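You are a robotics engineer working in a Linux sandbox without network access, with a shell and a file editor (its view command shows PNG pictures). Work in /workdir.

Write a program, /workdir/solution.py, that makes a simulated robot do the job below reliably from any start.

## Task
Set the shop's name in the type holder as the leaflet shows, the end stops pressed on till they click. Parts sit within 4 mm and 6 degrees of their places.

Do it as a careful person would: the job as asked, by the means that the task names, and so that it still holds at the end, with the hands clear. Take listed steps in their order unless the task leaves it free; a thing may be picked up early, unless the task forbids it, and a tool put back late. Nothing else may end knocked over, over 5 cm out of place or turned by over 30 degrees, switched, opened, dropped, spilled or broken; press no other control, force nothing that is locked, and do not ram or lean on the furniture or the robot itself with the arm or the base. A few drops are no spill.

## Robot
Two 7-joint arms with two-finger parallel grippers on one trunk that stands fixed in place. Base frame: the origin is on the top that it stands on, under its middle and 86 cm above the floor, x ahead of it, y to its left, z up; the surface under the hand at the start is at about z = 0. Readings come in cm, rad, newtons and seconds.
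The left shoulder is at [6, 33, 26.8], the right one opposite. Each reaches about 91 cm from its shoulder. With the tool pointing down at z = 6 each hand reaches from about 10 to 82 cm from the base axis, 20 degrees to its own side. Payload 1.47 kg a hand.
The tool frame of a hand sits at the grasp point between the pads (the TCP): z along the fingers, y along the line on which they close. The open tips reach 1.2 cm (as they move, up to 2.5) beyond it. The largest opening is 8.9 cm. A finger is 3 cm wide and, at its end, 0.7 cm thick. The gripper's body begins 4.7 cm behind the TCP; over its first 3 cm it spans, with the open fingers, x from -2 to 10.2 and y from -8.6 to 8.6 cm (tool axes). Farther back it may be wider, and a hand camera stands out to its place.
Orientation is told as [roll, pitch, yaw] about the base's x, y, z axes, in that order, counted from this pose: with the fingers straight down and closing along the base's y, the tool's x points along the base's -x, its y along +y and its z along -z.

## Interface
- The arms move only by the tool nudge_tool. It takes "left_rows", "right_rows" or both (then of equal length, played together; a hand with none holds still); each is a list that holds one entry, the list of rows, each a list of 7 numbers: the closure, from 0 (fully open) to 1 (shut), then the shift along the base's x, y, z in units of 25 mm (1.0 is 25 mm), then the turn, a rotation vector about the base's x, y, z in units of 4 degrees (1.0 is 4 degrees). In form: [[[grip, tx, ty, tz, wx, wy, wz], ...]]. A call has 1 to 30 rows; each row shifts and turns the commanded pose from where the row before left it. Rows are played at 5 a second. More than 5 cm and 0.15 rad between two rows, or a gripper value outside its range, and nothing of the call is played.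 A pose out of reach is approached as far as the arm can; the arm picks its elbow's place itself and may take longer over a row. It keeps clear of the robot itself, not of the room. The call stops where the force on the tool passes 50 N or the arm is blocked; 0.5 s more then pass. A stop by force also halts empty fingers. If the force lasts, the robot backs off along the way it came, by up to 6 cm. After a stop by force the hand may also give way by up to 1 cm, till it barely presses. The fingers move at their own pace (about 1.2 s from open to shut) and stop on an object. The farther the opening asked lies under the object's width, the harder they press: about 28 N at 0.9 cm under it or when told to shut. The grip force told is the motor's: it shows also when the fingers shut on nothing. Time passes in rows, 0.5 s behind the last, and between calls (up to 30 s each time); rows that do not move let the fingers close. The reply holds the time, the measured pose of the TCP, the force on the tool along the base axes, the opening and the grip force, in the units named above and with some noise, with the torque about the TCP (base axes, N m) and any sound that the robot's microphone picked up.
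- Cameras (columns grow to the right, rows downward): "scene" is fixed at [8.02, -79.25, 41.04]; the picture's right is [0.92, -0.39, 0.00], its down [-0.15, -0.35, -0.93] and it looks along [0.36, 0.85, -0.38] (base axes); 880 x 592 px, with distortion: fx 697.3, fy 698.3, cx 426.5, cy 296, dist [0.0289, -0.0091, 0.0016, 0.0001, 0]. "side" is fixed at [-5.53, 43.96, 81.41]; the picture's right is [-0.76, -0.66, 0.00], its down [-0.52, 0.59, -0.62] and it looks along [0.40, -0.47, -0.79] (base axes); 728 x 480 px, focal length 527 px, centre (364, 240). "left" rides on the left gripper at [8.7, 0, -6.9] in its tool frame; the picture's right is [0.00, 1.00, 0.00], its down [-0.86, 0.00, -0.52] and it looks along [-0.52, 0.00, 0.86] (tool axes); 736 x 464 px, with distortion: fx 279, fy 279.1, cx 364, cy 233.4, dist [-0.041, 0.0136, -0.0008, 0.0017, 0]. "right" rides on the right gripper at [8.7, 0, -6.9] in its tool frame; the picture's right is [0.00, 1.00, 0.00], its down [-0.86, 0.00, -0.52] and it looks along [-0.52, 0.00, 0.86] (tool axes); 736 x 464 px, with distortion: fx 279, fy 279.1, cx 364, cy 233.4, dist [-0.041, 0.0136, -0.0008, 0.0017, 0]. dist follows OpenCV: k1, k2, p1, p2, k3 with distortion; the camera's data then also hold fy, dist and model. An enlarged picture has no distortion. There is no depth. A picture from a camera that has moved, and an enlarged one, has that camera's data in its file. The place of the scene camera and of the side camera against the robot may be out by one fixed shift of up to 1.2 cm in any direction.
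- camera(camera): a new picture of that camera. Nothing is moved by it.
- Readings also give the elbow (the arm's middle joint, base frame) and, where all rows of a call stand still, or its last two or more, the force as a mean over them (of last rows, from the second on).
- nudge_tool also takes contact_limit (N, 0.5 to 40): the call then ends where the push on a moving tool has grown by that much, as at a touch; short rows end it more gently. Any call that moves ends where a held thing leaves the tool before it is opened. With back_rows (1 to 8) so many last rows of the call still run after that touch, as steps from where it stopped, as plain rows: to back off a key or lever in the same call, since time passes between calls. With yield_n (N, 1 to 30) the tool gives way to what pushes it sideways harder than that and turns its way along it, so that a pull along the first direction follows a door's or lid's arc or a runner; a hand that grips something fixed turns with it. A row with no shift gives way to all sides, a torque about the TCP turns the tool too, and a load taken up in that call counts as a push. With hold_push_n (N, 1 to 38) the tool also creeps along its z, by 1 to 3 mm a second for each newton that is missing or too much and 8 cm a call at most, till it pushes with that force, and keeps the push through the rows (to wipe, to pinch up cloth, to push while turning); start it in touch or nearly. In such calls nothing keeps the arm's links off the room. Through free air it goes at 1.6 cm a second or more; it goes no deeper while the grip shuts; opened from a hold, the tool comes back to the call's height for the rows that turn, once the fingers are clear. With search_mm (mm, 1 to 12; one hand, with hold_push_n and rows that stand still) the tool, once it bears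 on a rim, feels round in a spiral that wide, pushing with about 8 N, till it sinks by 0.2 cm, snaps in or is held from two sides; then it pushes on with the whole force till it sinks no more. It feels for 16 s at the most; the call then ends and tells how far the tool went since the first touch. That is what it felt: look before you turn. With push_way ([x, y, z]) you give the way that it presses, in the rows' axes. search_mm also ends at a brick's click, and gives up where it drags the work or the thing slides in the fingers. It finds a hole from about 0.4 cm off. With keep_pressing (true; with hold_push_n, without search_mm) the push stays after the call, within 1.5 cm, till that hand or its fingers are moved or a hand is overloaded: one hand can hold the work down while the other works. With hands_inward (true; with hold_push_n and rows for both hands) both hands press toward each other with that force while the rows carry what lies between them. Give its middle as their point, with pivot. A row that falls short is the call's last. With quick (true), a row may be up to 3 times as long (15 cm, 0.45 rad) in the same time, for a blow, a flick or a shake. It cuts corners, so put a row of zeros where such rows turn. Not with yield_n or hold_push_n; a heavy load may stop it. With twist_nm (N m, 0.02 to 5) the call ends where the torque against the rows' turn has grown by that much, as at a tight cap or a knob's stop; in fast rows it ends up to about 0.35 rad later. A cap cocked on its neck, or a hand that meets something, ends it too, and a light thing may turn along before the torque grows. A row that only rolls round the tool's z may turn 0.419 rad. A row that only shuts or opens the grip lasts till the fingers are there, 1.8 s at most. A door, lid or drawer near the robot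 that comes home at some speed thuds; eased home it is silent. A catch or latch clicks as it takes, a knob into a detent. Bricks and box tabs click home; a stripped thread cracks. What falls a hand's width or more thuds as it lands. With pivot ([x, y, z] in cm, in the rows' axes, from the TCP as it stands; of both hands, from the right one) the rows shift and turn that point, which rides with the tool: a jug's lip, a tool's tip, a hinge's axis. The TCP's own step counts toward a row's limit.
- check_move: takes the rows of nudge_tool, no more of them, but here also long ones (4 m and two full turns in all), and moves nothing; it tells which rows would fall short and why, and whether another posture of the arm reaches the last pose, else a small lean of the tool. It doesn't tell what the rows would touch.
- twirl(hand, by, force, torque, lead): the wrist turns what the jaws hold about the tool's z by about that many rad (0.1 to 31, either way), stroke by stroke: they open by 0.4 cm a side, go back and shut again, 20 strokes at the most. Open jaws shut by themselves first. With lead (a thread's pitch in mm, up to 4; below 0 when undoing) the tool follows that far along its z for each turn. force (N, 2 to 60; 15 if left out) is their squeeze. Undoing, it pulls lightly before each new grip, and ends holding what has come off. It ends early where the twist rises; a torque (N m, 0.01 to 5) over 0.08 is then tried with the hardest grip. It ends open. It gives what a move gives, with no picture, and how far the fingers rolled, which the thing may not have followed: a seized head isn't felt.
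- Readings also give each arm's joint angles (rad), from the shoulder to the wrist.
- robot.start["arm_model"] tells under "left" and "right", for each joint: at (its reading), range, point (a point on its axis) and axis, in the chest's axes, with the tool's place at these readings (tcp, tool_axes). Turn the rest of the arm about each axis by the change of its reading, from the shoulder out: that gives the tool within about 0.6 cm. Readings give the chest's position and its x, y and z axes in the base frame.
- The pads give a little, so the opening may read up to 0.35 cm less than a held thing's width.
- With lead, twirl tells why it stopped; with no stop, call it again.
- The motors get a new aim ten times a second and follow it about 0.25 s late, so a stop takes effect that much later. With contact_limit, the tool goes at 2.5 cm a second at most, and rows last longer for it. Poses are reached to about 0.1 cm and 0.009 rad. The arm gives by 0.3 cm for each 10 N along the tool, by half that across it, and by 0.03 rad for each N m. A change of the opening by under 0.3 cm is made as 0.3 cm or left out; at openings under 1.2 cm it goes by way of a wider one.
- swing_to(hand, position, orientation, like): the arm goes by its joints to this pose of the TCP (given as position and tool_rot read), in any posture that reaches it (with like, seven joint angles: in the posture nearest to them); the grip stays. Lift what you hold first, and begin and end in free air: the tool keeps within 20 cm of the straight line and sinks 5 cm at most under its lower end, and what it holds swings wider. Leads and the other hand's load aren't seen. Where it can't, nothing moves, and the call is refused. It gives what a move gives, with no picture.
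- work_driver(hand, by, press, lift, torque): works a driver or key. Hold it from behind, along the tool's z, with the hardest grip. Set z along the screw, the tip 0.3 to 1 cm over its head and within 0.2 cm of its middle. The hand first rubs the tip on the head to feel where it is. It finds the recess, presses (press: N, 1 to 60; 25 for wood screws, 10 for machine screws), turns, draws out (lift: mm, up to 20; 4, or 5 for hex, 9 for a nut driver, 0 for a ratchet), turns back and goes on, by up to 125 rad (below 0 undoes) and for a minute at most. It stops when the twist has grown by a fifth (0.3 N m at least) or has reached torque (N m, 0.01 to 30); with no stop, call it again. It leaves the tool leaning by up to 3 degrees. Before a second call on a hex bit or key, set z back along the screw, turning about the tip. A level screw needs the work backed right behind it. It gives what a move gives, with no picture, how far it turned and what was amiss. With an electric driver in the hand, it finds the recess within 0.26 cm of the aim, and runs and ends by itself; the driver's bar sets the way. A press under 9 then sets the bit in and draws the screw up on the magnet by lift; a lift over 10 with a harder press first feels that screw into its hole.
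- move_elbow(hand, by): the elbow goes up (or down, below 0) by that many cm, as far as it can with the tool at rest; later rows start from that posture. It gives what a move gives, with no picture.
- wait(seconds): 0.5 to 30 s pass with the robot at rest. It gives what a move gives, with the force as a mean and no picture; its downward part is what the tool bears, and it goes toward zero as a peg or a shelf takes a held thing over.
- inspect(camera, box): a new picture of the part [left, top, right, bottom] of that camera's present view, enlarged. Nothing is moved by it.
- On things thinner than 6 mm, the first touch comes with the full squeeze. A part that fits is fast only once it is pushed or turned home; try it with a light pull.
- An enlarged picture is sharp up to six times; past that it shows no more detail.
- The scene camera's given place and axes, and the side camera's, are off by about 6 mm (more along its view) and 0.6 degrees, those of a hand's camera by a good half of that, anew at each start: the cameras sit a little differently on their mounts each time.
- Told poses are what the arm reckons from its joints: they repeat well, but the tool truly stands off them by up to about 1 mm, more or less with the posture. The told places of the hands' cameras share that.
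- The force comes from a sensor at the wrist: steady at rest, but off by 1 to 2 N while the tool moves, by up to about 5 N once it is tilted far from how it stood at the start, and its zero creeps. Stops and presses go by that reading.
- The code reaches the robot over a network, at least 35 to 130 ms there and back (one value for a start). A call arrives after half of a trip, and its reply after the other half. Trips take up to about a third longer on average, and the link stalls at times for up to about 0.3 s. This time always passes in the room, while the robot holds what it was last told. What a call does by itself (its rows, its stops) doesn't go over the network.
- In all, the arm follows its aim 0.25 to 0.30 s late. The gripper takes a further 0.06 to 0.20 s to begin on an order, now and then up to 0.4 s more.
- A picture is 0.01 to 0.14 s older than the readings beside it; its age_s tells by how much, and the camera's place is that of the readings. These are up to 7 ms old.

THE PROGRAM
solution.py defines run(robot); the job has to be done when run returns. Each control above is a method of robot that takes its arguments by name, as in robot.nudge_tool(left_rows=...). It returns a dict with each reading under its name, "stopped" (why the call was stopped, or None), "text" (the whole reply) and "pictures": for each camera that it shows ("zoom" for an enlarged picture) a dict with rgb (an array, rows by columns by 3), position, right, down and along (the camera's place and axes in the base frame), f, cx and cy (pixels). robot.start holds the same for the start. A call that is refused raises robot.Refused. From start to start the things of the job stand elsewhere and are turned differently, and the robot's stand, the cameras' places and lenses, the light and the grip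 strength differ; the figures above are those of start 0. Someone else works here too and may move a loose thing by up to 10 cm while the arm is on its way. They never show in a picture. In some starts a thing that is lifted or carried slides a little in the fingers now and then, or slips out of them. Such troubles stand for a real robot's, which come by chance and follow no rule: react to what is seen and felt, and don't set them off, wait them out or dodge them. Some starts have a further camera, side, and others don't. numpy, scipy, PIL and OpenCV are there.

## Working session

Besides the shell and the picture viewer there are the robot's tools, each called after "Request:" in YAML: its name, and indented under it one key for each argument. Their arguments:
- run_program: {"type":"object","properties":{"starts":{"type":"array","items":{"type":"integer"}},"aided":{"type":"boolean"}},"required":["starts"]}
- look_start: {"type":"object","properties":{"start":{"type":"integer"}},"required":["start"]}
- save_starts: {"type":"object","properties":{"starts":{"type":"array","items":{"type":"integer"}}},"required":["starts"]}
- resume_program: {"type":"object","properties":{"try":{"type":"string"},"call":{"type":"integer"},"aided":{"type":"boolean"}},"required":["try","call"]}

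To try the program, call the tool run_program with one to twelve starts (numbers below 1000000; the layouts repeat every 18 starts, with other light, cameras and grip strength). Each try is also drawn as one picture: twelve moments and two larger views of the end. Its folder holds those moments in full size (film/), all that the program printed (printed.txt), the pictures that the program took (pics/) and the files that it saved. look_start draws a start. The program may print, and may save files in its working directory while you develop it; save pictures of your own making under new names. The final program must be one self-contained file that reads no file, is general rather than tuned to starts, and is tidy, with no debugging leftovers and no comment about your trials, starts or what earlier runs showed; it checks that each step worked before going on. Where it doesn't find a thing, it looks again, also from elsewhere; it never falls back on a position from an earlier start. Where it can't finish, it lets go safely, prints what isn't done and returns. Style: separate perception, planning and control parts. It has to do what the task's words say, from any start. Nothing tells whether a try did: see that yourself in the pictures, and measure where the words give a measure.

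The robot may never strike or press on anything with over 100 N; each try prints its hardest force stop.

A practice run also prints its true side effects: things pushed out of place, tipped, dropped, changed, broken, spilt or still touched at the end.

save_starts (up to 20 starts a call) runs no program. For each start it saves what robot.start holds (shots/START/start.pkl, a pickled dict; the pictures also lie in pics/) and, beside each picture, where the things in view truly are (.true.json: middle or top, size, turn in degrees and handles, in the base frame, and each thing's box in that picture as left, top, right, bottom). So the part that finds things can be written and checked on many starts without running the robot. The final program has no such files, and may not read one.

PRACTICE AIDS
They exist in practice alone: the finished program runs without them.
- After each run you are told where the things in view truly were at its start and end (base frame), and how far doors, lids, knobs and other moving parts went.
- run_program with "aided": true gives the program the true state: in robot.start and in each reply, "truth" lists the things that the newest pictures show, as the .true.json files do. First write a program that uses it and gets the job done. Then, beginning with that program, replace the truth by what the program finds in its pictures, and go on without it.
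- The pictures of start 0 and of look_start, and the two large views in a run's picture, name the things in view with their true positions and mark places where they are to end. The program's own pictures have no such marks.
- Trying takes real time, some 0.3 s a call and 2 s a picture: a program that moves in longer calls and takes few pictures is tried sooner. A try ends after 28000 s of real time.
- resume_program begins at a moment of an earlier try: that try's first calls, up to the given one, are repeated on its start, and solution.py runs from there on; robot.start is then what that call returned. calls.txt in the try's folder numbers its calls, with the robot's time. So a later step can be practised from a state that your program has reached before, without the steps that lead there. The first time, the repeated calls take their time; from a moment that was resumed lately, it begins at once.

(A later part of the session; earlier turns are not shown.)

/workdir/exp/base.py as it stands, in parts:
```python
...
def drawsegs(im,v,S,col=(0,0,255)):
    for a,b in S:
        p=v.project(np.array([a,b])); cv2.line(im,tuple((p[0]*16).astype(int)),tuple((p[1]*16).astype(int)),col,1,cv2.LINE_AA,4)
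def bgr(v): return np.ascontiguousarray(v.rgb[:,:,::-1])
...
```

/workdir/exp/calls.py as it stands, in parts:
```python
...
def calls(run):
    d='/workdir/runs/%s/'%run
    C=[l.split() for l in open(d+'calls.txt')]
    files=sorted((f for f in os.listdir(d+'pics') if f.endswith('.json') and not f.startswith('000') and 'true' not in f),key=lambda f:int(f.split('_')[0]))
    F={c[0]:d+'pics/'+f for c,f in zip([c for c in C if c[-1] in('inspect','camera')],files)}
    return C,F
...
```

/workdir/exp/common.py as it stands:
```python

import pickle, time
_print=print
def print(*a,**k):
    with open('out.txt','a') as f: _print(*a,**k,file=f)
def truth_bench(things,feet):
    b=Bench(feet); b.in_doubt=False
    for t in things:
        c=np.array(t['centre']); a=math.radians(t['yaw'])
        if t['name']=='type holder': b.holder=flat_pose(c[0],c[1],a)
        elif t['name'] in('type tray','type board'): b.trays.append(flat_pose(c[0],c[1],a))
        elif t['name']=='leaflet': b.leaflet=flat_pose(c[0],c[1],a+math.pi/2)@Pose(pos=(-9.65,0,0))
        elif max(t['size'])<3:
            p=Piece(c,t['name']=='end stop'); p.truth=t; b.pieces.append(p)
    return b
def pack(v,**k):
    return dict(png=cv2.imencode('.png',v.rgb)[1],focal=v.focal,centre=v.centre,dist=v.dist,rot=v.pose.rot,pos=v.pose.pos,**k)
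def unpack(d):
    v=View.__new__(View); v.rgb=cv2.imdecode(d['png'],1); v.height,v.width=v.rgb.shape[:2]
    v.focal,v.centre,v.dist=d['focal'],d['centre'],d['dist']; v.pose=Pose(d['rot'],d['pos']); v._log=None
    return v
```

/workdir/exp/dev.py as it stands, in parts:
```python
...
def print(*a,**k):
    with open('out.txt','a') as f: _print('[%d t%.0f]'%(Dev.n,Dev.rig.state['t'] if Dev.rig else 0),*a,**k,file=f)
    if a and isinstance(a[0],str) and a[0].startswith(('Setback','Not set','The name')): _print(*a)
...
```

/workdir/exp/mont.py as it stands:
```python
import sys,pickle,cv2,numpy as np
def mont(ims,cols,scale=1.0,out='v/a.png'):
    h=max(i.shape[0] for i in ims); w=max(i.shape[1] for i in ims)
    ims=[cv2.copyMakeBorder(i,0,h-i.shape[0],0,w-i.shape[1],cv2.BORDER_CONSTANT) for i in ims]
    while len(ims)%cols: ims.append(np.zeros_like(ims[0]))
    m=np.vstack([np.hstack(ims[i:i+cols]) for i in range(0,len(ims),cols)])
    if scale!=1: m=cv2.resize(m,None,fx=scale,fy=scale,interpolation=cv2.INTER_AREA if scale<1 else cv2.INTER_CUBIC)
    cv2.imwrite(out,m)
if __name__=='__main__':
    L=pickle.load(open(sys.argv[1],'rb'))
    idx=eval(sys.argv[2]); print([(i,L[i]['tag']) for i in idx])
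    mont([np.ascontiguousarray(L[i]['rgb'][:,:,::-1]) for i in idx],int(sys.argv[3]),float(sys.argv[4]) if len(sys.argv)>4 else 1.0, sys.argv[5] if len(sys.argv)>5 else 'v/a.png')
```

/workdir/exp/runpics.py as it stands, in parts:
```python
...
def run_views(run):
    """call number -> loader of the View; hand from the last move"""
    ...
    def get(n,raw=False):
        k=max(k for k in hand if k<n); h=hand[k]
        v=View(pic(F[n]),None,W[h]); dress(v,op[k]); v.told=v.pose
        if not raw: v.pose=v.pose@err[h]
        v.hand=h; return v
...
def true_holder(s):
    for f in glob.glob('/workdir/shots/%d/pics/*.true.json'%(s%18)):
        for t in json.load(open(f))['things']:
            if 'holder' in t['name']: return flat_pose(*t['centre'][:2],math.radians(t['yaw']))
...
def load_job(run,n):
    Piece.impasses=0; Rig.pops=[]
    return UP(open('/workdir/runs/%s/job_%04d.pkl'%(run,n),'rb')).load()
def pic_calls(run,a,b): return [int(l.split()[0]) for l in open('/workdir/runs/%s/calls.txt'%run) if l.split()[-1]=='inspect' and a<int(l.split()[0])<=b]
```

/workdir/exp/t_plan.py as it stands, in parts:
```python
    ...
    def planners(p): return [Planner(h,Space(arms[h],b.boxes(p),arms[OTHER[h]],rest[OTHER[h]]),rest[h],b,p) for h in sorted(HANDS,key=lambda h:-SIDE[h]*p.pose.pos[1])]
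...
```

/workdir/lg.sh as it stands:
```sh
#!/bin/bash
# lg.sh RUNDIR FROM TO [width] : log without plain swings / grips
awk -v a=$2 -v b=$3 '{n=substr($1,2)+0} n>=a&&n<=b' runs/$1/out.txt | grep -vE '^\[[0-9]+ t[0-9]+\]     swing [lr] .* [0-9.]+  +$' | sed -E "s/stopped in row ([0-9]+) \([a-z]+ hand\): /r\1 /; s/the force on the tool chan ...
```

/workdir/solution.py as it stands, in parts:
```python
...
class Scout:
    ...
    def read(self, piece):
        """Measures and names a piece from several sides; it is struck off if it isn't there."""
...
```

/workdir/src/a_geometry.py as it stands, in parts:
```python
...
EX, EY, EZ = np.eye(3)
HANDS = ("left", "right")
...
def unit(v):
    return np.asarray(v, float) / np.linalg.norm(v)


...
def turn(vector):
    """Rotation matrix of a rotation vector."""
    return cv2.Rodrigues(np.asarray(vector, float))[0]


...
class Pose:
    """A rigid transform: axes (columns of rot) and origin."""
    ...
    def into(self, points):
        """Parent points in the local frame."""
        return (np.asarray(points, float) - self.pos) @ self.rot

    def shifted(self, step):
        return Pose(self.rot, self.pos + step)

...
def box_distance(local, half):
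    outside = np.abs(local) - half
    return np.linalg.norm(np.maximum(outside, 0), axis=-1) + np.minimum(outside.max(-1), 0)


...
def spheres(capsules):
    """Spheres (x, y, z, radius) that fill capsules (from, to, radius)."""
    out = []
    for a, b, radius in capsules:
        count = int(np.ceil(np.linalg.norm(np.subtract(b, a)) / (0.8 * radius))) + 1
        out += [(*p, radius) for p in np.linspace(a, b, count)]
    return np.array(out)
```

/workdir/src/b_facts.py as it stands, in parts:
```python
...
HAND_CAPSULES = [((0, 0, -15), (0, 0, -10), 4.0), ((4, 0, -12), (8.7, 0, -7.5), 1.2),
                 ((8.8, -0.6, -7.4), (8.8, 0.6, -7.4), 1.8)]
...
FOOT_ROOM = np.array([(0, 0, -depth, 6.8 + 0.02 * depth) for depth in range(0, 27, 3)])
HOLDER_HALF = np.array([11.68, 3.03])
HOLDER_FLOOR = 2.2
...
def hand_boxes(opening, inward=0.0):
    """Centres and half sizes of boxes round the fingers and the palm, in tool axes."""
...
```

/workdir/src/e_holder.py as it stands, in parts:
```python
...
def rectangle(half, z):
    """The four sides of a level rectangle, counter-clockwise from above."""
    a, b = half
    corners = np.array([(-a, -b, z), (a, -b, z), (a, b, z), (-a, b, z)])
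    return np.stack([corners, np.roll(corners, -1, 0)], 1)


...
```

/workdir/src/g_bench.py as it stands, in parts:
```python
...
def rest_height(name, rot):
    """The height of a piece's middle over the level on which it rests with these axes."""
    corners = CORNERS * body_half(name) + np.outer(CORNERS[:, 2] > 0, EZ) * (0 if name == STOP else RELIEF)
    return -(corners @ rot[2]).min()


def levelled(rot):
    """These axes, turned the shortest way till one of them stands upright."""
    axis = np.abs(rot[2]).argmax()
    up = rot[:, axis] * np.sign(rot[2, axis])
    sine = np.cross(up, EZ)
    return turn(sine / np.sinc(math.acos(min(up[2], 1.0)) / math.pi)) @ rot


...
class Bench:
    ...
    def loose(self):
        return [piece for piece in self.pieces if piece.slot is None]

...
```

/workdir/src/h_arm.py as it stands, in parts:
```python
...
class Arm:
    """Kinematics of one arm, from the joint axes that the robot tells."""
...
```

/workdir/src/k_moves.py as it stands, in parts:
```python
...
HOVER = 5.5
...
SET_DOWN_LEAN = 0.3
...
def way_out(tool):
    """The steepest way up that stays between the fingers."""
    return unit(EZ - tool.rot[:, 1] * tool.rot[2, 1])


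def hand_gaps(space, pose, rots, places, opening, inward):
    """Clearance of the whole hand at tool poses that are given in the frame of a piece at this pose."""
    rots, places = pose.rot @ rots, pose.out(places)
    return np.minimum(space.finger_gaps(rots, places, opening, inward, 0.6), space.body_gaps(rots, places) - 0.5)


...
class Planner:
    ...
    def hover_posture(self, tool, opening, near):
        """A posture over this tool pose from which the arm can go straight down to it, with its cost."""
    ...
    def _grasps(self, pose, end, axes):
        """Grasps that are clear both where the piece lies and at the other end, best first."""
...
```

Request:
run_program:
  starts: [6]
  aided: true

```text
start 6: the program ran to its end; ended at 63 s after 366 calls; force stops 0; side effects: none; picture: runs/028_start6/film.png
truly, at the start (base frame, cm): type holder middle [28.7, -5.6, 1.7], turned 21.0 degrees; diamond type middle [32.5, 29.8, 1.2], turned -2.0 degrees; letter l type middle [33.4, -27.8, 1.1], turned 61.0 degrees; letter e type middle [23.5, 18.4, 2.2], turned 16.0 degrees; letter v type middle [15.9, 33.5, 0.9], turned 2.0 degrees; letter a type middle [27.1, -21.3, 2.3], turned -63.0 degrees; letter r type middle [20.2, 14.0, 1.2], turned -90.0 degrees; letter r type middle [34.0, -21.6, 0.9], turned 45.0 degrees; letter o type middle [27.0, 22.6, 2.2], turned 7.0 degrees; diamond type middle [15.3, -37.3, 0.6], turned 95.0 degrees; end stop middle [20.5, 22.9, 2.0], turned 172.0 degrees; end stop middle [17.7, -19.4, 1.0], turned 50.0 degrees; letter n type middle [27.1, -33.2, 2.2], turned -97.0 degrees; type board middle [24.7, -30.2, 0.7], turned -97.0 degrees; leaflet middle [56.5, -7.7, 13.3], turned -91.0 degrees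; letter t type middle [27.2, 29.3, 2.2], turned -88.0 degrees
truly, at the end (base frame, cm): type holder middle [28.7, -5.6, 1.7], turned 21.0 degrees; diamond type middle [32.5, 29.8, 1.2], turned -2.0 degrees; letter l type middle [33.4, -27.8, 1.1], turned 61.0 degrees; letter e type middle [23.5, 18.4, 2.2], turned 16.0 degrees; letter v type middle [15.9, 33.5, 0.9], turned 2.0 degrees; letter a type middle [27.1, -21.3, 2.3], turned -63.0 degrees; letter r type middle [20.2, 14.0, 1.2], turned -90.0 degrees; letter r type middle [34.0, -21.6, 0.9], turned 45.0 degrees; letter o type middle [27.0, 22.6, 2.2], turned 7.0 degrees; diamond type middle [15.3, -37.3, 0.6], turned 95.0 degrees; end stop middle [20.5, 22.9, 2.0], turned 172.0 degrees; end stop middle [17.7, -19.4, 1.0], turned 50.0 degrees; letter t type middle [27.2, 29.3, 2.2], turned -88.0 degrees; type tray middle [24.5, 26.5, 0.7], turned -88.0 degrees; leaflet middle [56.5, -7.7, 13.3], turned -91.0 degrees
True
```

```bash
cd /workdir && cp v/solution_024.py solution.py && cat > exp/t_foot.py <<'P'
exec(open('/workdir/exp/base.py').read())
import re
D=pickle.load(open('runs/028_start6/probe.pkl','rb'))
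B=[]
for op,rot,pos,d,t in D:
    m=re.search(r'\(row (\d+): ([^;]*); short by (\S+) cm and (\S+) rad; ?([^)]*)',t)
    if not m: B.append((op,rot,pos-29*.45*d,'free','')); continue
    k=int(m[1]); 
    B.append((op,rot,pos-((k-1)*.45-min(float(m[3]),.45))*d,m[2] if k>1 else 'first',m[5][:22]))
if __name__=='__main__':
    import collections
    print(collections.Counter((b[0],b[3],b[4]) for b in B))
    for x in D[:6]: print(x[-1][:60],'...',x[-1][-220:])
    import matplotlib; matplotlib.use('Agg'); import matplotlib.pyplot as plt
P
python3 exp/t_foot.py
```

```text
Counter({(2.8, "the arm would meet the robot's body", 'no clear posture reach'): 131, (2.8, 'first', 'no clear posture reach'): 80, (2.8, 'the arm would meet the other arm', 'no clear posture reach'): 49, (8.89, "the arm would meet the robot's body", 'no clear posture reach'): 46, (8.89, 'first', 'no clear posture reach'): 39, (8.89, 'the arm would meet the other arm', 'no clear posture reach'): 15})
right hand would fall short: row 1, 2, 3, 4, 5, 6, 7, 8, 9,  ... 6, 7, 8, 9, 10, 11, 12, 13, 14, 15, 16, 17, 18, 19, 20, 21, 22, 23, 24, 25, 26, 27, 28, 29, 30 (row 1: the arm would meet the robot's body; short by 2.1 cm and 0.593 rad; no clear posture reaches the last pose from here)
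right hand would fall short: row 1, 2, 3, 4, 5, 6, 7, 8, 9,  ... , 2, 3, 4, 5, 6, 7, 8, 9, 10, 11, 12, 13, 14, 15, 16, 17, 18, 19, 20, 21, 22, 23, 24, 25, 26, 27, 28, 29, 30 (row 1: the arm is stretched; short by 11.5 cm and 0.471 rad; no clear posture reaches the last pose from here)
right hand would fall short: row 15, 16, 17, 18, 19, 20, 21, ... right hand would fall short: row 15, 16, 17, 18, 19, 20, 21, 22, 23, 24, 25, 26, 27, 28, 29, 30 (row 15: the arm would meet the robot's body; short by 0.6 cm and 0.0 rad; no clear posture reaches the last pose from here)
right hand would fall short: row 25, 26, 27, 28, 29, 30 (row ... right hand would fall short: row 25, 26, 27, 28, 29, 30 (row 25: the arm would meet the robot's body; short by 0.5 cm and 0.0 rad; no clear posture reaches the last pose from here)
right hand would fall short: row 23, 24, 25, 26, 27, 28, 29, ... right hand would fall short: row 23, 24, 25, 26, 27, 28, 29, 30 (row 23: the arm would meet the robot's body; short by 0.3 cm and 0.0 rad; no clear posture reaches the last pose from here)
right hand would fall short: row 1, 2, 3, 4, 5, 6, 7, 8, 9,  ... 1, 2, 3, 4, 5, 6, 7, 8, 9, 10, 11, 12, 13, 14, 15, 16, 17, 18, 19, 20, 21, 22, 23, 24, 25, 26, 27, 28, 29, 30 (row 1: the arm is stretched; short by 3.6 cm and 0.628 rad; no clear posture reaches the last pose from here)Traceback (most recent call last):
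  File "/workdir/exp/t_foot.py", line 14, in <module>
    import matplotlib; matplotlib.use('Agg'); import matplotlib.pyplot as plt
    ^^^^^^^^^^^^^^^^^
ModuleNotFoundError: No module named 'matplotlib'
```

```bash
cd /workdir && sed -i '/matplotlib/d' exp/t_foot.py && cat > exp/t_foot2.py <<'P'
__name__='x'; exec(open('/workdir/exp/t_foot.py').read())
B=[]
for op,rot,pos,d,t in D:
    m=re.search(r'\(row (\d+): ([^;]*); short by (\S+) cm and (\S+) rad',t)
    if int(m[1])>1: B.append((op,rot,pos-((int(m[1])-1)*.45-float(m[3]))*d,'body' in m[2],float(m[3]),float(m[4])))
def pts(op):
    c,h=hand_boxes(op); G=np.array(list(itertools.product(np.linspace(-1,1,7),repeat=3)))
    P=np.vstack([a+G*b for a,b in zip(c,h)]); lab=np.repeat(np.arange(len(c)),len(G))
    return np.c_[P,np.zeros(len(P))],lab
balls=spheres(HAND_CAPSULES)
im=np.full((620,1500,3),255,np.uint8)
for panel,hyp in enumerate(('true','open','shut')):
  for op,rot,pos,body,sh,ra in B:
    P,lab=pts({'true':op,'open':8.89,'shut':0}[hyp]); P=np.vstack([P,balls]); lab=np.r_[lab,np.full(len(balls),20)]
    W=P[:,:3]@rot.T+pos; r=np.linalg.norm(W[:,:2]-(6,33),axis=1)-P[:,3]; k=r.argmin()
    col=(0,0,255) if lab[k]==20 else (0,160,0) if lab[k]<2 else (255,0,0) if lab[k]<6 else (200,0,200)
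    cv2.circle(im,(int(panel*500+(r[k]-3)*50),int(600-W[k,2]*20)),5 if op>5 else 3,col,-1 if body else 1)
  for x in range(3,13): cv2.line(im,(panel*500+(x-3)*50,0),(panel*500+(x-3)*50,620),(220,220,220)); cv2.putText(im,str(x),(panel*500+(x-3)*50,615),0,.4,(0,0,0))
for z in range(0,30,5): cv2.putText(im,str(z),(0,600-z*20),0,.4,(0,0,0))
cv2.imwrite('v/a.png',im); print(np.percentile([b[4] for b in B],[0,10,50,90,100]),np.percentile([b[5] for b in B],[0,50,90,100]))
P
python3 exp/t_foot2.py
```

```text
[0.3 0.3 0.6 0.7 0.7] [0. 0. 0. 0.]
```

View /workdir/v/a.png

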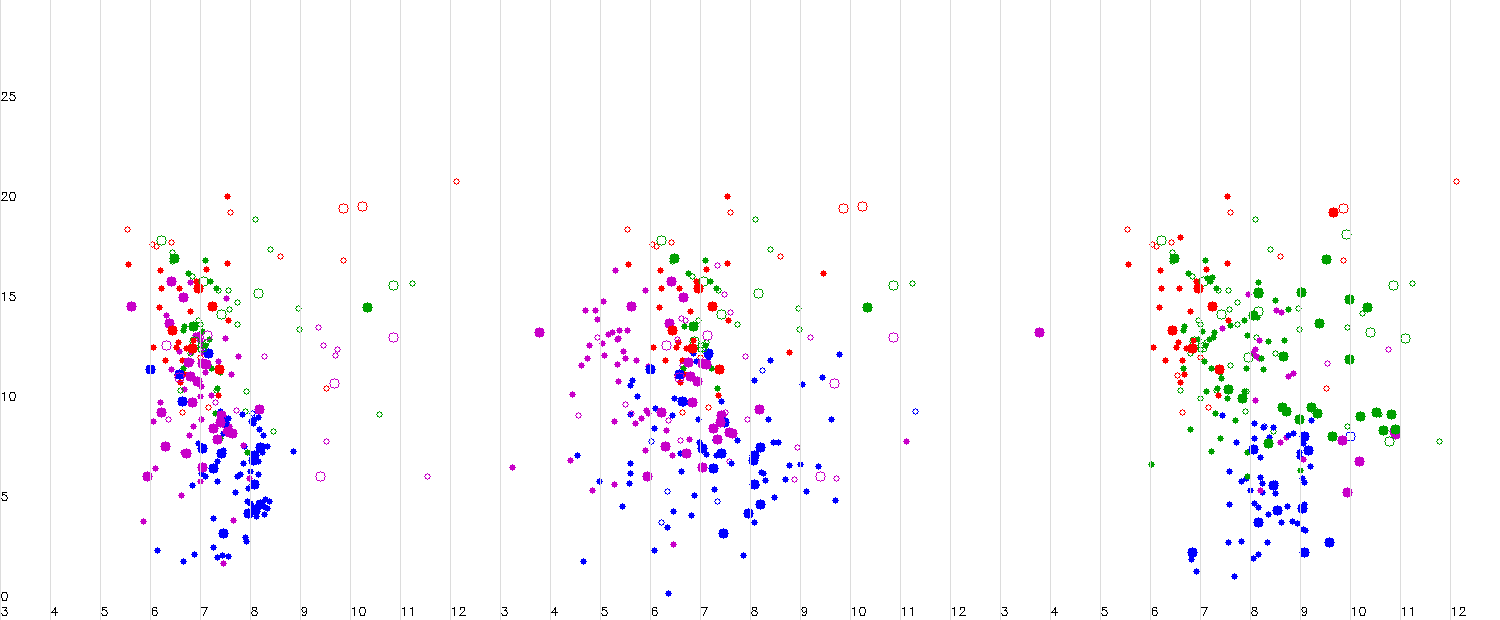

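```bash
cd /workdir && cat >> exp/t_foot2.py <<'P'
im=np.full((700,1500,3),255,np.uint8)
for op,rot,pos,body,sh,ra in B:
    if not body: continue
    P,lab=pts(op); P=np.vstack([P,balls]); W=P[:,:3]@rot.T+pos; r=np.linalg.norm(W[:,:2]-(6,33),axis=1)-P[:,3]
    for panel,(a,b) in enumerate(((0,4),(4,9.5),(9.5,30))):
        m=(W[:,2]>a)&(W[:,2]<=b)
        if not m.any(): continue
        k=np.where(m,r,99).argmin(); v=W[k,:2]-(6,33); v=v/np.linalg.norm(v)*r[k]
        cv2.circle(im,(int(panel*500+20+v[0]*40),int(260-v[1]*40)),3,(0,0,255) if r[k]<r.min()+.2 else (255,170,0),-1)
for panel in range(3):
    for R in (6,7,8,9): cv2.circle(im,(panel*500+20,260),R*40,(200,200,200))
cv2.imwrite('v/a.png',im)
P
python3 exp/t_foot2.py; python3 - <<'P'
import sys; sys.path.insert(0,'/workdir/exp')
import cv2,glob
f=sorted(glob.glob('/workdir/runs/027_start114/pics/*.png')); print(f)
P
```

```text
[0.3 0.3 0.6 0.7 0.7] [0. 0. 0. 0.]
['/workdir/runs/027_start114/pics/451_zoom.png', '/workdir/runs/027_start114/pics/458_scene.png', '/workdir/runs/027_start114/pics/459_side.png']
```

View /workdir/v/a.png

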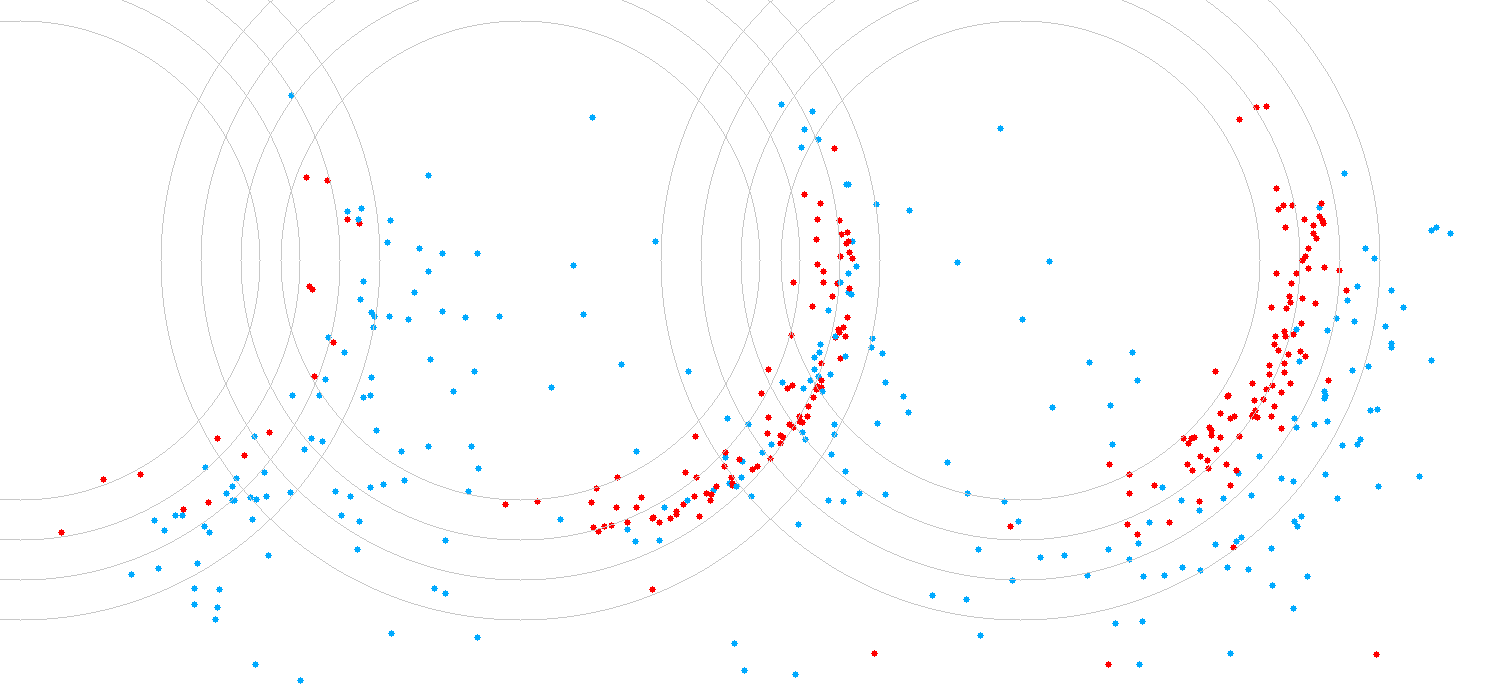

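```bash
cd /workdir && cat > exp/t_foot3.py <<'P'
__name__='x'; exec(open('/workdir/exp/t_foot.py').read())
from scipy.optimize import minimize
B=[]
for op,rot,pos,d,t in D:
    m=re.search(r'\(row (\d+): ([^;]*); short by (\S+) cm and (\S+) rad',t)
    if int(m[1])>1: B.append((op,rot,pos-((int(m[1])-1)*.45-float(m[3]))*d,'body' in m[2]))
HB=spheres(HAND_CAPSULES)
def gaps(balls):
    out=[]; balls=balls+np.r_[6,33,26.8,0]
    for op,rot,pos,body in B:
        c,h=hand_boxes(op); local=(balls[:,:3]-pos)@rot
        g=box_distance(local[:,None]-c,h)-balls[:,3:]
        out.append(np.r_[g.min(0),(np.linalg.norm(local[:,None]-HB[:,:3],axis=2)-balls[:,3:]-HB[:,3]).min()])
    return np.array(out)
body=np.array([b[3] for b in B])
def show(name,balls):
    G=gaps(balls); part=G.argmin(1); g=G.min(1)
    for nm,m in (('palm',part<2),('tip',(part>=2)&(part<6)),('finger',(part>=6)&(part<12)),('balls',part==12)):
        print(name,nm,(m&body).sum(),np.percentile(g[m&body],[0,10,50,90,97,100]).round(2) if (m&body).any() else '',' other',np.percentile(g[m&~body],[0,10,50]).round(2) if (m&~body).any() else '')
show('now',FOOT_ROOM)
def model(x): return np.array([(x[0],0,x[1],x[2]),(x[3],0,x[4],x[5])]+[(0,0,-k,x[6]) for k in range(0,27,3)])
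def loss(x):
    g=gaps(model(x)).min(1); return np.log1p((g[body]/.2)**2).sum()+np.log1p((np.minimum(g[~body],0)/.2)**2).sum()
for x0 in ([1.6,-20,6.7,0,-13,6.7,6.3],[3,-20,5.3,1,-17,6.7,6.3]):
    r=minimize(loss,x0,method='Powell',options=dict(maxfev=500,xtol=.02,ftol=.002)); print(r.x,r.fun); show('fit',model(r.x))
P
python3 exp/t_foot3.py
```

```text
now palm 18 [-0.44 -0.35  0.14  0.48  2.04  3.31]  other [-0.76 -0.4   0.56]
now tip 67 [-1.11 -0.25  0.66  1.13  1.21  1.78]  other [0.91 1.14 2.09]
now finger 66 [-1.4  -0.8  -0.05  0.61  1.14  6.79]  other [-0.79 -0.53  1.2 ]
now balls 26 [-1.34 -0.82 -0.37  0.45  0.62  0.65]  other [-1.4  -0.91 -0.02]
[  1.579 -21.192   6.715   0.373 -12.618   6.636   5.064] 214.73231976813562
fit palm 16 [-0.31 -0.21  0.15  0.71  2.34  3.64]  other [-0.26 -0.04  0.4 ]
fit tip 83 [-0.44 -0.16  0.12  0.58  0.86  6.73]  other [0.35 0.38 1.52]
fit finger 56 [-1.29 -0.66 -0.2   0.23  0.56  5.58]  other [-1.02 -0.53  0.95]
fit balls 22 [-0.76 -0.65 -0.13  0.45  0.65  0.78]  other [-0.09 -0.02  0.41]
[  1.569 -21.36    6.739   1.681 -19.298   6.236   6.616] 224.34728336100477
fit palm 14 [-0.1  -0.07  0.33  0.72  2.57  3.73]  other [-0.39  0.23  0.76]
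fit tip 83 [-0.59 -0.17  0.08  0.47  0.64  6.74]  other [0.34 0.35 0.42]
fit finger 57 [-1.19 -0.81 -0.21  0.26  0.58  5.58]  other [-1.02 -0.28  0.87]
fit balls 23 [-0.97 -0.41  0.03  0.48  0.76  0.99]  other [-1.03 -0.55  0.06]
```

```bash
cd /workdir && cat > exp/t_v.py <<'P'
exec(open('/workdir/exp/runpics.py').read())
run=sys.argv[1]; n=int(sys.argv[2]); name=sys.argv[3]
job=load_job(run,n); b=job.bench
for nm,FR in (('old',np.array([(0,0,-d,6.8+.02*d) for d in range(0,27,3)])),('new',np.array([(1.6,0,-21.2,6.6)]+[(0,0,-d,6.8 if d<19 else 5.8) for d in range(0,27,3)]))):
    FOOT_ROOM=FR
    p=min((p for p in b.loose() if p.name==name),key=lambda p:p.pose.pos[0]); p.failed_picks=[]
    print(nm,p.pose.pos,p.pose.rot)
    for pl in job.planners(p):
        pose=p.pose
        for rot in [np.eye(3)]+sorted([turn(way*math.pi/2) for way in(EX,-EX,EY,-EY)]+[turn(EX*math.pi)],key=lambda r:-r[2]@pose.rot[2])[:1]:
            if abs(rot[2]@pose.rot[2])<.5: rot=rot@turn(SET_DOWN_LEAN*unit(np.cross(pose.rot[2],rot[2])))
            rest=Pose(rot,EZ*rest_height(p.name,rot))
            G=pl._grasps(pose,(rest,functools.partial(pl._rate_bare,rest)),range(3))
            print(' ',pl.hand,'up',rot[2],len(G))
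            for g in G[:14]:
                t=pose@g.pose; h=pl.hover_posture(t,g.opening,pl.near)
                print('    ax%d op%.1f cost %.1f z'%(g.axis,g.opening,g.cost),t.rot[:,2].round(2),'x',t.rot[:,0].round(2),t.pos.round(1),'OK' if h else 'posture' if hand_gaps(pl.space,Pose(),np.array([t.rot]*2),t.pos+np.outer((.5,1),way_out(t)*HOVER),g.opening,0).min()>=.05 else 'way')
P
grep -n "MOVE V" runs/026_start114/out.txt | head -3; ls runs/026_start114/job_03*; python3 exp/t_v.py 026_start114 $(ls runs/026_start114/job_03* | tail -1 | sed -E 's/.*job_0*([0-9]+).pkl/\1/') V
```

```text
405:[388 t724] MOVE V left [16.15 33.47  0.92] up [-1. -0. -0.] -> stage [30.   46.    0.93] ax1 op3.3 cost 7.2 tilt 53/52 cpu 34
436:[414 t772] MOVE V left [16.17 33.46  0.92] up [-1. -0. -0.] -> stage [30.   46.    0.93] ax1 op3.3 cost 9.8 tilt 53/52 cpu 37
467:[439 t818] MOVE V right [16.15 33.46  0.93] up [-1.  0. -0.] -> stage [20.    6.    0.93] ax1 op2.8 cost 12.9 tilt 45/45 cpu 41
runs/026_start114/job_0312.pkl
runs/026_start114/job_0331.pkl
runs/026_start114/job_0354.pkl
runs/026_start114/job_0371.pkl
runs/026_start114/job_0388.pkl
old [16.154 33.468  0.925] [[ 0.    -0.33  -0.944]
 [-0.    -0.944  0.33 ]
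 [-1.    -0.    -0.   ]]
  left up [-0.296 -0.     0.955] 0
  left up [-1.  0.  0.] 3
    ax1 op3.3 cost 7.2 z [-0.75  0.26 -0.61] x [-0.57  0.2   0.79] [17.6 33.   3.8] OK
    ax1 op2.8 cost 8.3 z [-0.67  0.23 -0.71] x [-0.67  0.23  0.71] [17.5 33.   3.7] OK
    ax1 op2.8 cost 8.4 z [-0.75  0.26 -0.61] x [-0.57  0.2   0.79] [17.6 33.   3.7] OK
  right up [-0.296 -0.     0.955] 0
  right up [-1.  0.  0.] 3
    ax1 op3.3 cost 7.2 z [-0.75  0.26 -0.61] x [-0.57  0.2   0.79] [17.6 33.   3.8] OK
    ax1 op2.8 cost 8.3 z [-0.67  0.23 -0.71] x [-0.67  0.23  0.71] [17.5 33.   3.7] OK
    ax1 op2.8 cost 8.4 z [-0.75  0.26 -0.61] x [-0.57  0.2   0.79] [17.6 33.   3.7] OK
new [16.154 33.468  0.925] [[ 0.    -0.33  -0.944]
 [-0.    -0.944  0.33 ]
 [-1.    -0.    -0.   ]]
  left up [-0.296 -0.     0.955] 0
  left up [-1.  0.  0.] 0
  right up [-0.296 -0.     0.955] 0
  right up [-1.  0.  0.] 0
```

```bash
cd /workdir && ./lg.sh 026_start114 481 500 200; ./lg.sh 018_start6 513 530 200; cat >> exp/t_v.py <<'P'
P
cat > exp/t_v2.py <<'P'
exec(open('/workdir/exp/runpics.py').read())
for run,n in (('026_start114',388),):
  job=load_job(run,n); b=job.bench
  for R in (6.1,5.9,5.7,5.5):
    FOOT_ROOM=np.array([(1.6,0,-d,R) for d in(21,24)]+[(0.8,0,-17,R+.2)]+[(0,0,-d,6.8 if d<10 else 6.4) for d in range(0,16,3)])
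    p=min((p for p in b.loose() if p.name=='V'),key=lambda p:p.pose.pos[0]); p.failed_picks=[]
    pl=job.planners(p)[0]; pose=p.pose; rot=turn(EY*math.pi/2)
    rest=Pose(levelled(pose.rot),EZ*.93); G=pl._grasps(pose,(rest,functools.partial(pl._rate_bare,rest)),range(3)); print(R,len(G))
    for g in G[:8]:
        t=pose@g.pose; h=pl.hover_posture(t,g.opening,pl.near); c,hh=hand_boxes(g.opening)
        true=min(box_distance(t.shifted(k*EZ).into(np.array([7.58,33,5.6]))-c,hh).min() for k in np.arange(0,6,.5))-6.71
        print('    ax%d op%.1f cost %.1f z'%(g.axis,g.opening,g.cost),t.rot[:,2].round(2),'x',t.rot[:,0].round(2),t.pos.round(2),'OK' if h else 'no','true gap %.2f'%true)
P
python3 exp/t_v2.py
```

```text
[481] reading 4 V share 0.96 margin 4.9 True [16.18 33.46 0.95] yaw 131.8 tilt 89.9 | v e [ 0.18 -0.01 0.05] yaw 2.0 tilt 90
[481] READ True V True [16.18 33.46 0.93] yaw 65.6 tilt 90.0 | v e [ 0.18 -0.01 0.03] yaw 2.0 tilt 90
[481] Setback: the fingers didn't get round the V.
[481] MOVE V left [16.18 33.46 0.93] up [-1. -0. 0.] -> stage [30. 46. 0.93] ax1 op2.8 cost 18.2 tilt 45/45 cpu 49
[482] nudge l [ 0.12 44.44 14.27] F [-0.3 0.1 0.1] op 2.81 0.0 
[483] swing refused [ 1.38 -0.68 -1.26 2.77 -0.52 1.56 -2.72] [ 1.2 -0.62 -1.11 2.82 -0.52 1.31 -2.59]
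[484] swing refused [ 1.38 -0.68 -1.26 2.77 -0.52 1.56 -2.72] [ 1.27 -0.63 -1.17 2.8 -0.51 1.42 -2.67]
[485] swing refused [ 1.38 -0.68 -1.26 2.77 -0.52 1.56 -2.72] [ 1.31 -0.64 -1.2 2.79 -0.5 1.48 -2.71]
[487] nudge l {cl: 8} [17.71 32.86 9.22] F [ 2.8 0.3 -0.9] op 2.81 0.2 
[488] refit V True share [1.] moved [-0.03 -0.03 -0. ] [0.01 0.04 0.18] [16.15 33.43 0.92] yaw 170.4 tilt 90.0 | v e [ 0.16 -0.04 0.02] yaw 2.0 tilt 90
[489] nudge l {cl: 6} [17.64 32.92 6.71] F [ 2.7 0.3 -0.8] op 2.81 0.0 
[490] nudge l {cl: 4} [17.71 32.95 3.76] F [ 2.6 0.1 -0.8] op 2.81 0.1 
[491] nudge l [17.69 32.89 3.7 ] F [ 2.6 0.1 -0.8] op 2.11 27.4 
[492] nudge l [17.69 32.87 9.27] F [ 2.7 0.1 -1.7] op 2.11 27.9 
[492] swing refused [ 1.07 0.31 -1.19 2.42 -0.21 1.24 2.56] [ 1.34 -0.62 -1.22 2.77 -0.49 1.52 -2.75]
[492] swing refused [ 1.21 -0.16 -1.21 2.6 -0.35 1.38 -0.1 ] [ 1.34 -0.62 -1.22 2.77 -0.49 1.52 -2.75]
[494] swing refused [ 1.07 0.31 -1.19 2.42 -0.21 1.24 2.56] [ 1.12 -0.14 -1.13 2.6 -0.33 1.37 -0.12]
[497] refit held V True share [1. 1.] moved [-0. 0. 0.06] [-0. -0. -0.03] [29.78 46.16 6.56] yaw 83.9 tilt 90.0 | v e [ 0.09 -0.09 -0.04] yaw 161.0 tilt 89
[498] nudge l {cl: 6} [31.39 45.23 5.19] F [ 2.6 0.3 -1.3] op 2.11 27.9 
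[499] nudge l {cl: 3} [31.4 45.21 3.64] F [ 2.6 0. -0.2] op 2.11 28.3 r15 TOUCH
[500] nudge l [31.41 45.21 3.64] F [ 2.4 0.2 -0.7] op 3.71 0.2 
[513] reading 3 V share 0.91 margin 2.7 True [16.02 33.5 1.06] yaw 83.7 tilt 90.0 | v e [0.03 0.03 0.16] yaw 2.0 tilt 90
[513] READ True V True [16.02 33.5 0.93] yaw -89.9 tilt 90.0 | v e [0.03 0.03 0.03] yaw 2.0 tilt 90
[513] Setback: the fingers didn't get round the V.
[513] MOVE V left [16.02 33.5 0.93] up [-1. -0. -0.] -> stage [30. 48. 0.93] ax1 op3.3 cost 6.8 tilt 45/45 cpu 61
[516] nudge l [17.22 33.06 9.29] F [ 2.2 -1.8 0.2] op 3.35 0.7 
[517] refit V True share [1.] moved [ 0.04 -0.08 -0. ] [ 0.02 -0. 0.08] [16.06 33.42 0.92] yaw 84.4 tilt 90.0 | v e [ 0.06 -0.05 0.02] yaw 2.0 tilt 90
[518] nudge l {cl: 6} [17.23 32.98 6.83] F [3.3 0.3 1.8] op 3.32 0.2 
[519] nudge l {cl: 4} [17.13 33.06 3.7 ] F [ 0.6 -0.3 0. ] op 3.32 0.0 
[520] nudge l [17.15 33.05 3.71] F [0.6 0.2 0.2] op 2.08 27.7 
[521] nudge l [17.15 33.05 3.71] F [ 0.7 -0.1 0.2] op 2.08 27.9 
[523] refit held V True share [1. 1.] moved [0. 0. 0.2] [-0. 0. 0.01] [30.06 47.97 6.67] yaw -30.9 tilt 90.0 | v e [ 0.08 -0.08 0.17] yaw 79.0 tilt 90
[524] nudge l {cl: 6} [30.95 47.47 5.01] F [ 0.1 0.2 -0.4] op 2.08 27.9 
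[525] nudge l {cl: 3} [30.99 47.47 3.71] F [0.3 0.2 0.1] op 2.08 27.8 r14 TOUCH
[526] nudge l [30.98 47.48 3.71] F [-0.2 -0.1 -0.4] op 3.72 0.0 
[527] nudge l [30.98 47.47 9.23] F [ 0.7 0.1 -0.2] op 3.72 0.1 
[528] nudge l [30.98 47.48 9.22] F [0.5 0.2 0. ] op 8.88 0.0 
6.1 0
5.9 2
    ax1 op3.3 cost 8.7 z [-0.75  0.26 -0.61] x [-0.57  0.2   0.79] [17.69 32.93  3.7 ] OK true gap -0.00
    ax1 op2.8 cost 9.4 z [-0.75  0.26 -0.61] x [-0.57  0.2   0.79] [17.74 32.92  3.71] OK true gap 0.06
5.7 3
    ax1 op3.3 cost 7.1 z [-0.75  0.26 -0.61] x [-0.57  0.2   0.79] [17.57 32.97  3.73] OK true gap -0.12
    ax1 op2.8 cost 8.3 z [-0.67  0.23 -0.71] x [-0.67  0.23  0.71] [17.46 33.01  3.72] OK true gap -0.17
    ax1 op2.8 cost 8.4 z [-0.75  0.26 -0.61] x [-0.57  0.2   0.79] [17.56 32.98  3.77] OK true gap -0.13
5.5 4
    ax1 op3.3 cost 6.0 z [-0.67  0.23 -0.71] x [-0.67  0.23  0.71] [17.33 33.06  3.77] OK true gap -0.32
    ax1 op3.3 cost 6.4 z [-0.75  0.26 -0.61] x [-0.57  0.2   0.79] [17.36 33.05  3.66] OK true gap -0.35
    ax1 op2.8 cost 6.8 z [-0.75  0.26 -0.61] x [-0.57  0.2   0.79] [17.4  33.03  3.66] OK true gap -0.29
    ax1 op2.8 cost 6.9 z [-0.67  0.23 -0.71] x [-0.67  0.23  0.71] [17.36 33.05  3.8 ] OK true gap -0.28
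```

```bash
cd /workdir && cat src/c_view.py src/d_colour.py; cat > exp/t_h.py <<'P'
exec(open('/workdir/exp/runpics.py').read())
for s in range(18):
    st=pickle.load(open(f'/workdir/shots/{s}/start.pkl','rb')); print([Arm(st['arm_model'][h],np.array(st['chest position'])).shoulder.round(1).tolist() for h in HANDS],end='')
run='026_start133'; get,L,err=run_views(run); calls=pic_calls(run,44,80); print(calls)
H=true_holder(133); ims=[]
for n in calls[:6]:
    v=get(n); im=bgr(v); drawsegs(im,v,H.out(rectangle(HOLDER_HALF,HOLDER_FLOOR-.05))); ims.append(im)
mont(ims,2)
P
python3 exp/t_h.py
```

```text
# --------------------------------------------------------------------------
# Perception: pictures, edges and colours
# --------------------------------------------------------------------------

class View:
    """A picture with its camera, whose axes are right, down and along."""

    def __init__(self, picture, mount_error=None, wood=None, fingers=None, links=None):
        self.wood, self.fingers, self.links = wood, fingers, links
        self.rgb = np.ascontiguousarray(picture["rgb"])
        self.height, self.width = self.rgb.shape[:2]
        self.focal = np.array([picture["f"], picture.get("fy", picture["f"])], float)
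        self.centre = np.array([picture["cx"], picture["cy"]], float) - 0.5
        self.dist = np.array(picture.get("dist", np.zeros(5)), float)
        axes = np.column_stack([picture[k] for k in ("right", "down", "along")])
        self.pose = Pose(Rotation.from_matrix(axes).as_matrix(), picture["position"])
        if mount_error is not None:
            self.pose = self.pose @ mount_error
        self._log = None

    @property
    def log(self):
        """Lightly smoothed log colour: edges in it count alike in light and shade."""
        if self._log is None:
            self._log = np.log(cv2.GaussianBlur(self.rgb.astype(np.float32), (0, 0), 0.8) + 12.0)
        return self._log

    def pixels(self, local):
        """Pixels of points given in the camera's own frame."""
        xy = local[..., :2] / np.maximum(local[..., 2:], 1e-3)
        if self.dist.any():
            k1, k2, p1, p2, k3 = self.dist
            x, y = xy[..., 0], xy[..., 1]
            r2 = np.minimum(x * x + y * y, 4.0)
            gain = 1 + r2 * (k1 + r2 * (k2 + r2 * k3))
            xy = np.stack([x * gain + 2 * p1 * x * y + p2 * (r2 + 2 * x * x),
                           y * gain + p1 * (r2 + 2 * y * y) + 2 * p2 * x * y], -1)
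        return xy * self.focal + self.centre

    def project(self, points):
        return self.pixels(self.pose.into(points))

    def rays(self, pixels):
        xy = (np.asarray(pixels, float).reshape(-1, 2) - self.centre) / self.focal
        if self.dist.any():
            xy = cv2.undistortPoints(xy[:, None], np.eye(3), self.dist)[:, 0]
        rays = np.c_[xy, np.ones(len(xy))] @ self.pose.rot.T
        return rays / np.linalg.norm(rays, axis=1, keepdims=True)

    def on_level(self, pixels, height):
        """Where the rays through these pixels meet a level plane."""
        rays = self.rays(pixels)
        reach = (height - self.pose.pos[2]) / np.minimum(rays[:, 2], -1e-3)
        return self.pose.pos + rays * reach[:, None]

    def scale(self, point):
        """Pixels to a centimetre at this point."""
        return self.focal[0] / max(self.pose.into(point)[2], 1.0)

    def inside(self, pixels, margin=0):
        u, v = pixels[..., 0], pixels[..., 1]
        return (u >= margin) & (u <= self.width - 1 - margin) & (v >= margin) & (v <= self.height - 1 - margin)

    def shows(self, points, margin=2):
        """Whether these points are in the picture and not behind a part of the robot."""
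        local, eye = self.pose.into(points), self.pose.pos
        ahead = local[..., 2] > np.maximum(0.55 * np.linalg.norm(local[..., :2], axis=-1), 1.0)
        shown = ahead & self.inside(self.pixels(local), margin)
        shown[shown] = ~(self.fingers.hide(eye, points[shown]) | balls_hide(self.links, eye, points[shown]))
        return shown

    def covered(self, boxes):
        """The pixels in which these boxes (pose, half sizes) show."""
        mask = np.zeros((self.height, self.width), np.uint8)
        for pose, half in boxes:
            corners = self.pose.into(pose.out(CORNERS * half))
            if np.all(corners[:, 2] > 0.45 * np.linalg.norm(corners[:, :2], axis=1)):
                cv2.fillConvexPoly(mask, cv2.convexHull(np.round(self.pixels(corners)).astype(np.int32)), 1)
        return mask.astype(bool)

    def sample(self, image, pixels):
        """Values of an image of this view at a two-dimensional array of pixels."""
        grid = np.ascontiguousarray(pixels, np.float32)
        return cv2.remap(image, grid, None, cv2.INTER_LINEAR, borderMode=cv2.BORDER_REPLICATE)


def edge_points(segments, spacing):
    """Points along segments [(a, b), ...], with their directions and segment numbers."""
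    points, ways, owners = [], [], []
    for k, (a, b) in enumerate(np.asarray(segments, float)):
        count = max(2, int(np.linalg.norm(b - a) / spacing))
        points.append(a + (b - a) * ((np.arange(count) + 0.5) / count)[:, None])
        ways.append(np.tile(unit(b - a), (count, 1)))
        owners.append(np.full(count, k))
    return np.vstack(points), np.vstack(ways), np.concatenate(owners)


def edge_slopes(view, pixels, normals, reach):
    """Colour slope across edges: one row for each pixel, at offsets -reach to reach."""
    offsets = np.arange(-reach - 1, reach + 2)
    across = pixels[:, None] + offsets[None, :, None] * normals[:, None]
    along = normals[:, None, ::-1] * (1.5, -1.5)
    profile = sum(view.sample(view.log, across + k * along) for k in (-1, 0, 1)) / 3
    return (profile[:, 2:] - profile[:, :-2]) / 2


def peak_offsets(strength, pull=0.0):
    """Offset and height of each row's best peak; pull favours the row's middle."""
    reach = strength.shape[1] // 2
    offsets = np.arange(-reach, reach + 1)
    left, mid, right = strength[:, :-2], strength[:, 1:-1], strength[:, 2:]
    peaks = np.where((mid >= left) & (mid >= right), mid, 0.0)
    best = np.argmax(peaks * np.exp(-pull * (offsets[1:-1] / reach) ** 2), axis=1)
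    rows = np.arange(len(best))
    a, b, c = left[rows, best], mid[rows, best], right[rows, best]
    fine = np.clip(0.5 * (c - a) / np.maximum(2 * b - a - c, 1e-6), -0.5, 0.5)
    return offsets[1:-1][best] + fine, peaks[rows, best]


def image_normals(pixels, pixels_ahead):
    way = pixels_ahead - pixels
    way /= np.maximum(np.linalg.norm(way, axis=1, keepdims=True), 1e-9)
    return way[:, ::-1] * (1.0, -1.0)


def gauss_newton(residual, x, prior, spread, soft, rounds=3):
    """Robust least squares; x is held near prior with the given spread."""
    x = np.array(x, float)
    stiffness = np.diag(1.0 / np.asarray(spread, float) ** 2)
    for _ in range(rounds):
        r = residual(x)
        jac = np.column_stack([(residual(x + step) - r) / 1e-4 for step in np.eye(len(x)) * 1e-4])
        weight = 1.0 / (1.0 + (r / soft) ** 2) / soft ** 2
        x -= np.linalg.solve(jac.T @ (jac * weight[:, None]) + stiffness,
                             jac.T @ (weight * r) + stiffness @ (x - prior))
    return x


def fit_edges(views, outline, x, spread, reaches, strength, floor, tolerance=2.0):
    """Moves the parameters x till a model's edges lie on those of the pictures.

    outline(x, k) gives the edge points for view k in its camera's frame, their directions and
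    whether each is in sight. strength(slopes, k) rates a colour slope as an edge. Returns x and
    the share of points that ended within tolerance (pixels) of an edge.
    """
    prior, share = np.array(x, float), 0.0
    for reach in reaches:
        found, in_sight = [], 0
        for k, view in enumerate(views):
            points, ways, seen = outline(x, k)
            pixels = view.pixels(points)
            normals = image_normals(pixels, view.pixels(points + 0.01 * ways))
            offsets, height = peak_offsets(strength(edge_slopes(view, pixels, normals, reach), k), 0.7)
            seen = seen & view.inside(pixels, 3) & (points[:, 2] > 1.0)
            good = seen & (height > floor)
            in_sight += seen.sum()
            found.append((good, normals[good], (pixels + offsets[:, None] * normals)[good]))

        def residual(trial):
            return np.concatenate([np.sum((views[k].pixels(outline(trial, k)[0][good]) - at) * normals, 1)
                                   for k, (good, normals, at) in enumerate(found)])

        if sum(len(f[1]) for f in found) < 8:
            return np.array(x, float), 0.0
        x = gauss_newton(residual, x, prior, spread, max(0.8, reach / 4))
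        share = np.sum(np.abs(residual(x)) < tolerance) / in_sight
    return x, share


def fit_mount_error(views, openings):
    """How a hand's camera sits off its told place, from pictures of the empty fingers."""
    models = []
    for opening in openings:
        tip, half = finger_tip(opening), opening / 2
        segments = np.array([((1.556, half + 0.685, tip - 0.5), (1.556, half + 0.685, tip - 1.4)),
                             ((1.456, half + 0.55, tip - 0.11), (1.456, half + 0.3, tip - 0.11)),
                             ((1.1, half, tip - 0.1), (-1.1, half, tip - 0.1)),
                             ((-1.5, half, tip - 0.6), (-1.5, half, tip - 2.8))])
        segments[0] = segments[0, ::-1]
        mirrored = segments[:, ::-1] * (1, -1, 1)
        models.append(edge_points(np.vstack([segments, mirrored]), 0.08)[:2])

    def outline(x, k):
        camera = CAMERA_MOUNT @ Pose().nudged(x)
        points, ways = models[k]
        return camera.into(points), ways @ camera.rot, np.ones(len(points), bool)

    x, share = fit_edges(views, outline, np.zeros(6), [0.3] * 3 + [0.007] * 3, (75, 50, 25, 12, 6, 4, 4),
                         lambda slopes, k: -slopes.mean(2), 0.06)
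    return Pose().nudged(x) @ Pose(turn(EX * FINGER_FIT_BIAS)), share


def log_colours(view, blur):
    log = np.log(cv2.GaussianBlur(view.rgb.astype(np.float32), (0, 0), blur) + 3.0)
    return log[..., 0] - log[..., 1], log[..., 1] - log[..., 2], log[..., 1]


def wood_tint(view):
    """The bench top's colour in this camera, as log red over green and log green over blue."""
    red, yellow, light = (channel[:view.height // 2] for channel in log_colours(view, 1.0))
    wooden = (red > 0.06) & (yellow > 0.12) & (red + light < 5.52)
    wooden &= light >= np.median(light[wooden])
    return np.array([np.median(red[wooden]), np.median(yellow[wooden])])


class Colours:
    """A view's materials, told by how much redder, yellower and lighter than the bench top they are.

    Brass and black are left out where the ignored boxes show.
    """

    def __init__(self, view, blur, ignored=()):
        red, yellow, light = log_colours(view, blur)
        red, yellow = red - view.wood[0], yellow - view.wood[1]
        wooden = (np.abs(red + 0.03) < 0.15) & (np.abs(yellow) < 0.14)
        light = light - np.percentile(light[wooden] if wooden.mean() > 0.01 else light, 75)
        self.light, self.yellow = light, yellow
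        self.pale = (red + yellow < -0.27 * view.wood.sum()) & (red < -0.02)
        self.wood = wooden & (light > -1.0) & ~self.pale
        self.felt = (red < -0.22) & (yellow > -0.25) & (yellow < 0.05) & (light > -1.9) & (light < -0.25)
        self.brass = (yellow > 0.16) & (yellow > 0.3 + 1.1 * red)
        bluish = (yellow < -0.21 + 0.3 * red) & (red > -0.22) & (light < -0.7)
        self.black = ((light < -1.62) | bluish) & ~self.felt & ~self.brass
        self.ignored = view.covered(ignored)
        self.brass, self.black = self.brass & ~self.ignored, self.black & ~self.ignored
        self.grey = (red > -0.27) & (red < -0.06) & (yellow < -0.14 * view.wood[1] / 0.32) & ~self.felt & (light > -1.3)
[[6.0, 33.0, 26.8], [6.0, -33.0, 26.8]][[6.0, 33.0, 26.8], [6.0, -33.0, 26.8]][[6.0, 33.0, 26.8], [6.0, -33.0, 26.8]][[6.0, 33.0, 26.8], [6.0, -33.0, 26.8]][[6.0, 33.0, 26.8], [6.0, -33.0, 26.8]][[6.0, 33.0, 26.8], [6.0, -33.0, 26.8]][[6.0, 33.0, 26.8], [6.0, -33.0, 26.8]][[6.0, 33.0, 26.8], [6.0, -33.0, 26.8]][[6.0, 33.0, 26.8], [6.0, -33.0, 26.8]][[6.0, 33.0, 26.8], [6.0, -33.0, 26.8]][[6.0, 33.0, 26.8], [6.0, -33.0, 26.8]][[6.0, 33.0, 26.8], [6.0, -33.0, 26.8]][[6.0, 33.0, 26.8], [6.0, -33.0, 26.8]][[6.0, 33.0, 26.8], [6.0, -33.0, 26.8]][[6.0, 33.0, 26.8], [6.0, -33.0, 26.8]][[6.0, 33.0, 26.8], [6.0, -33.0, 26.8]][[6.0, 33.0, 26.8], [6.0, -33.0, 26.8]][[6.0, 33.0, 26.8], [6.0, -33.0, 26.8]][47, 49, 51, 53, 55, 57, 77, 79]
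```

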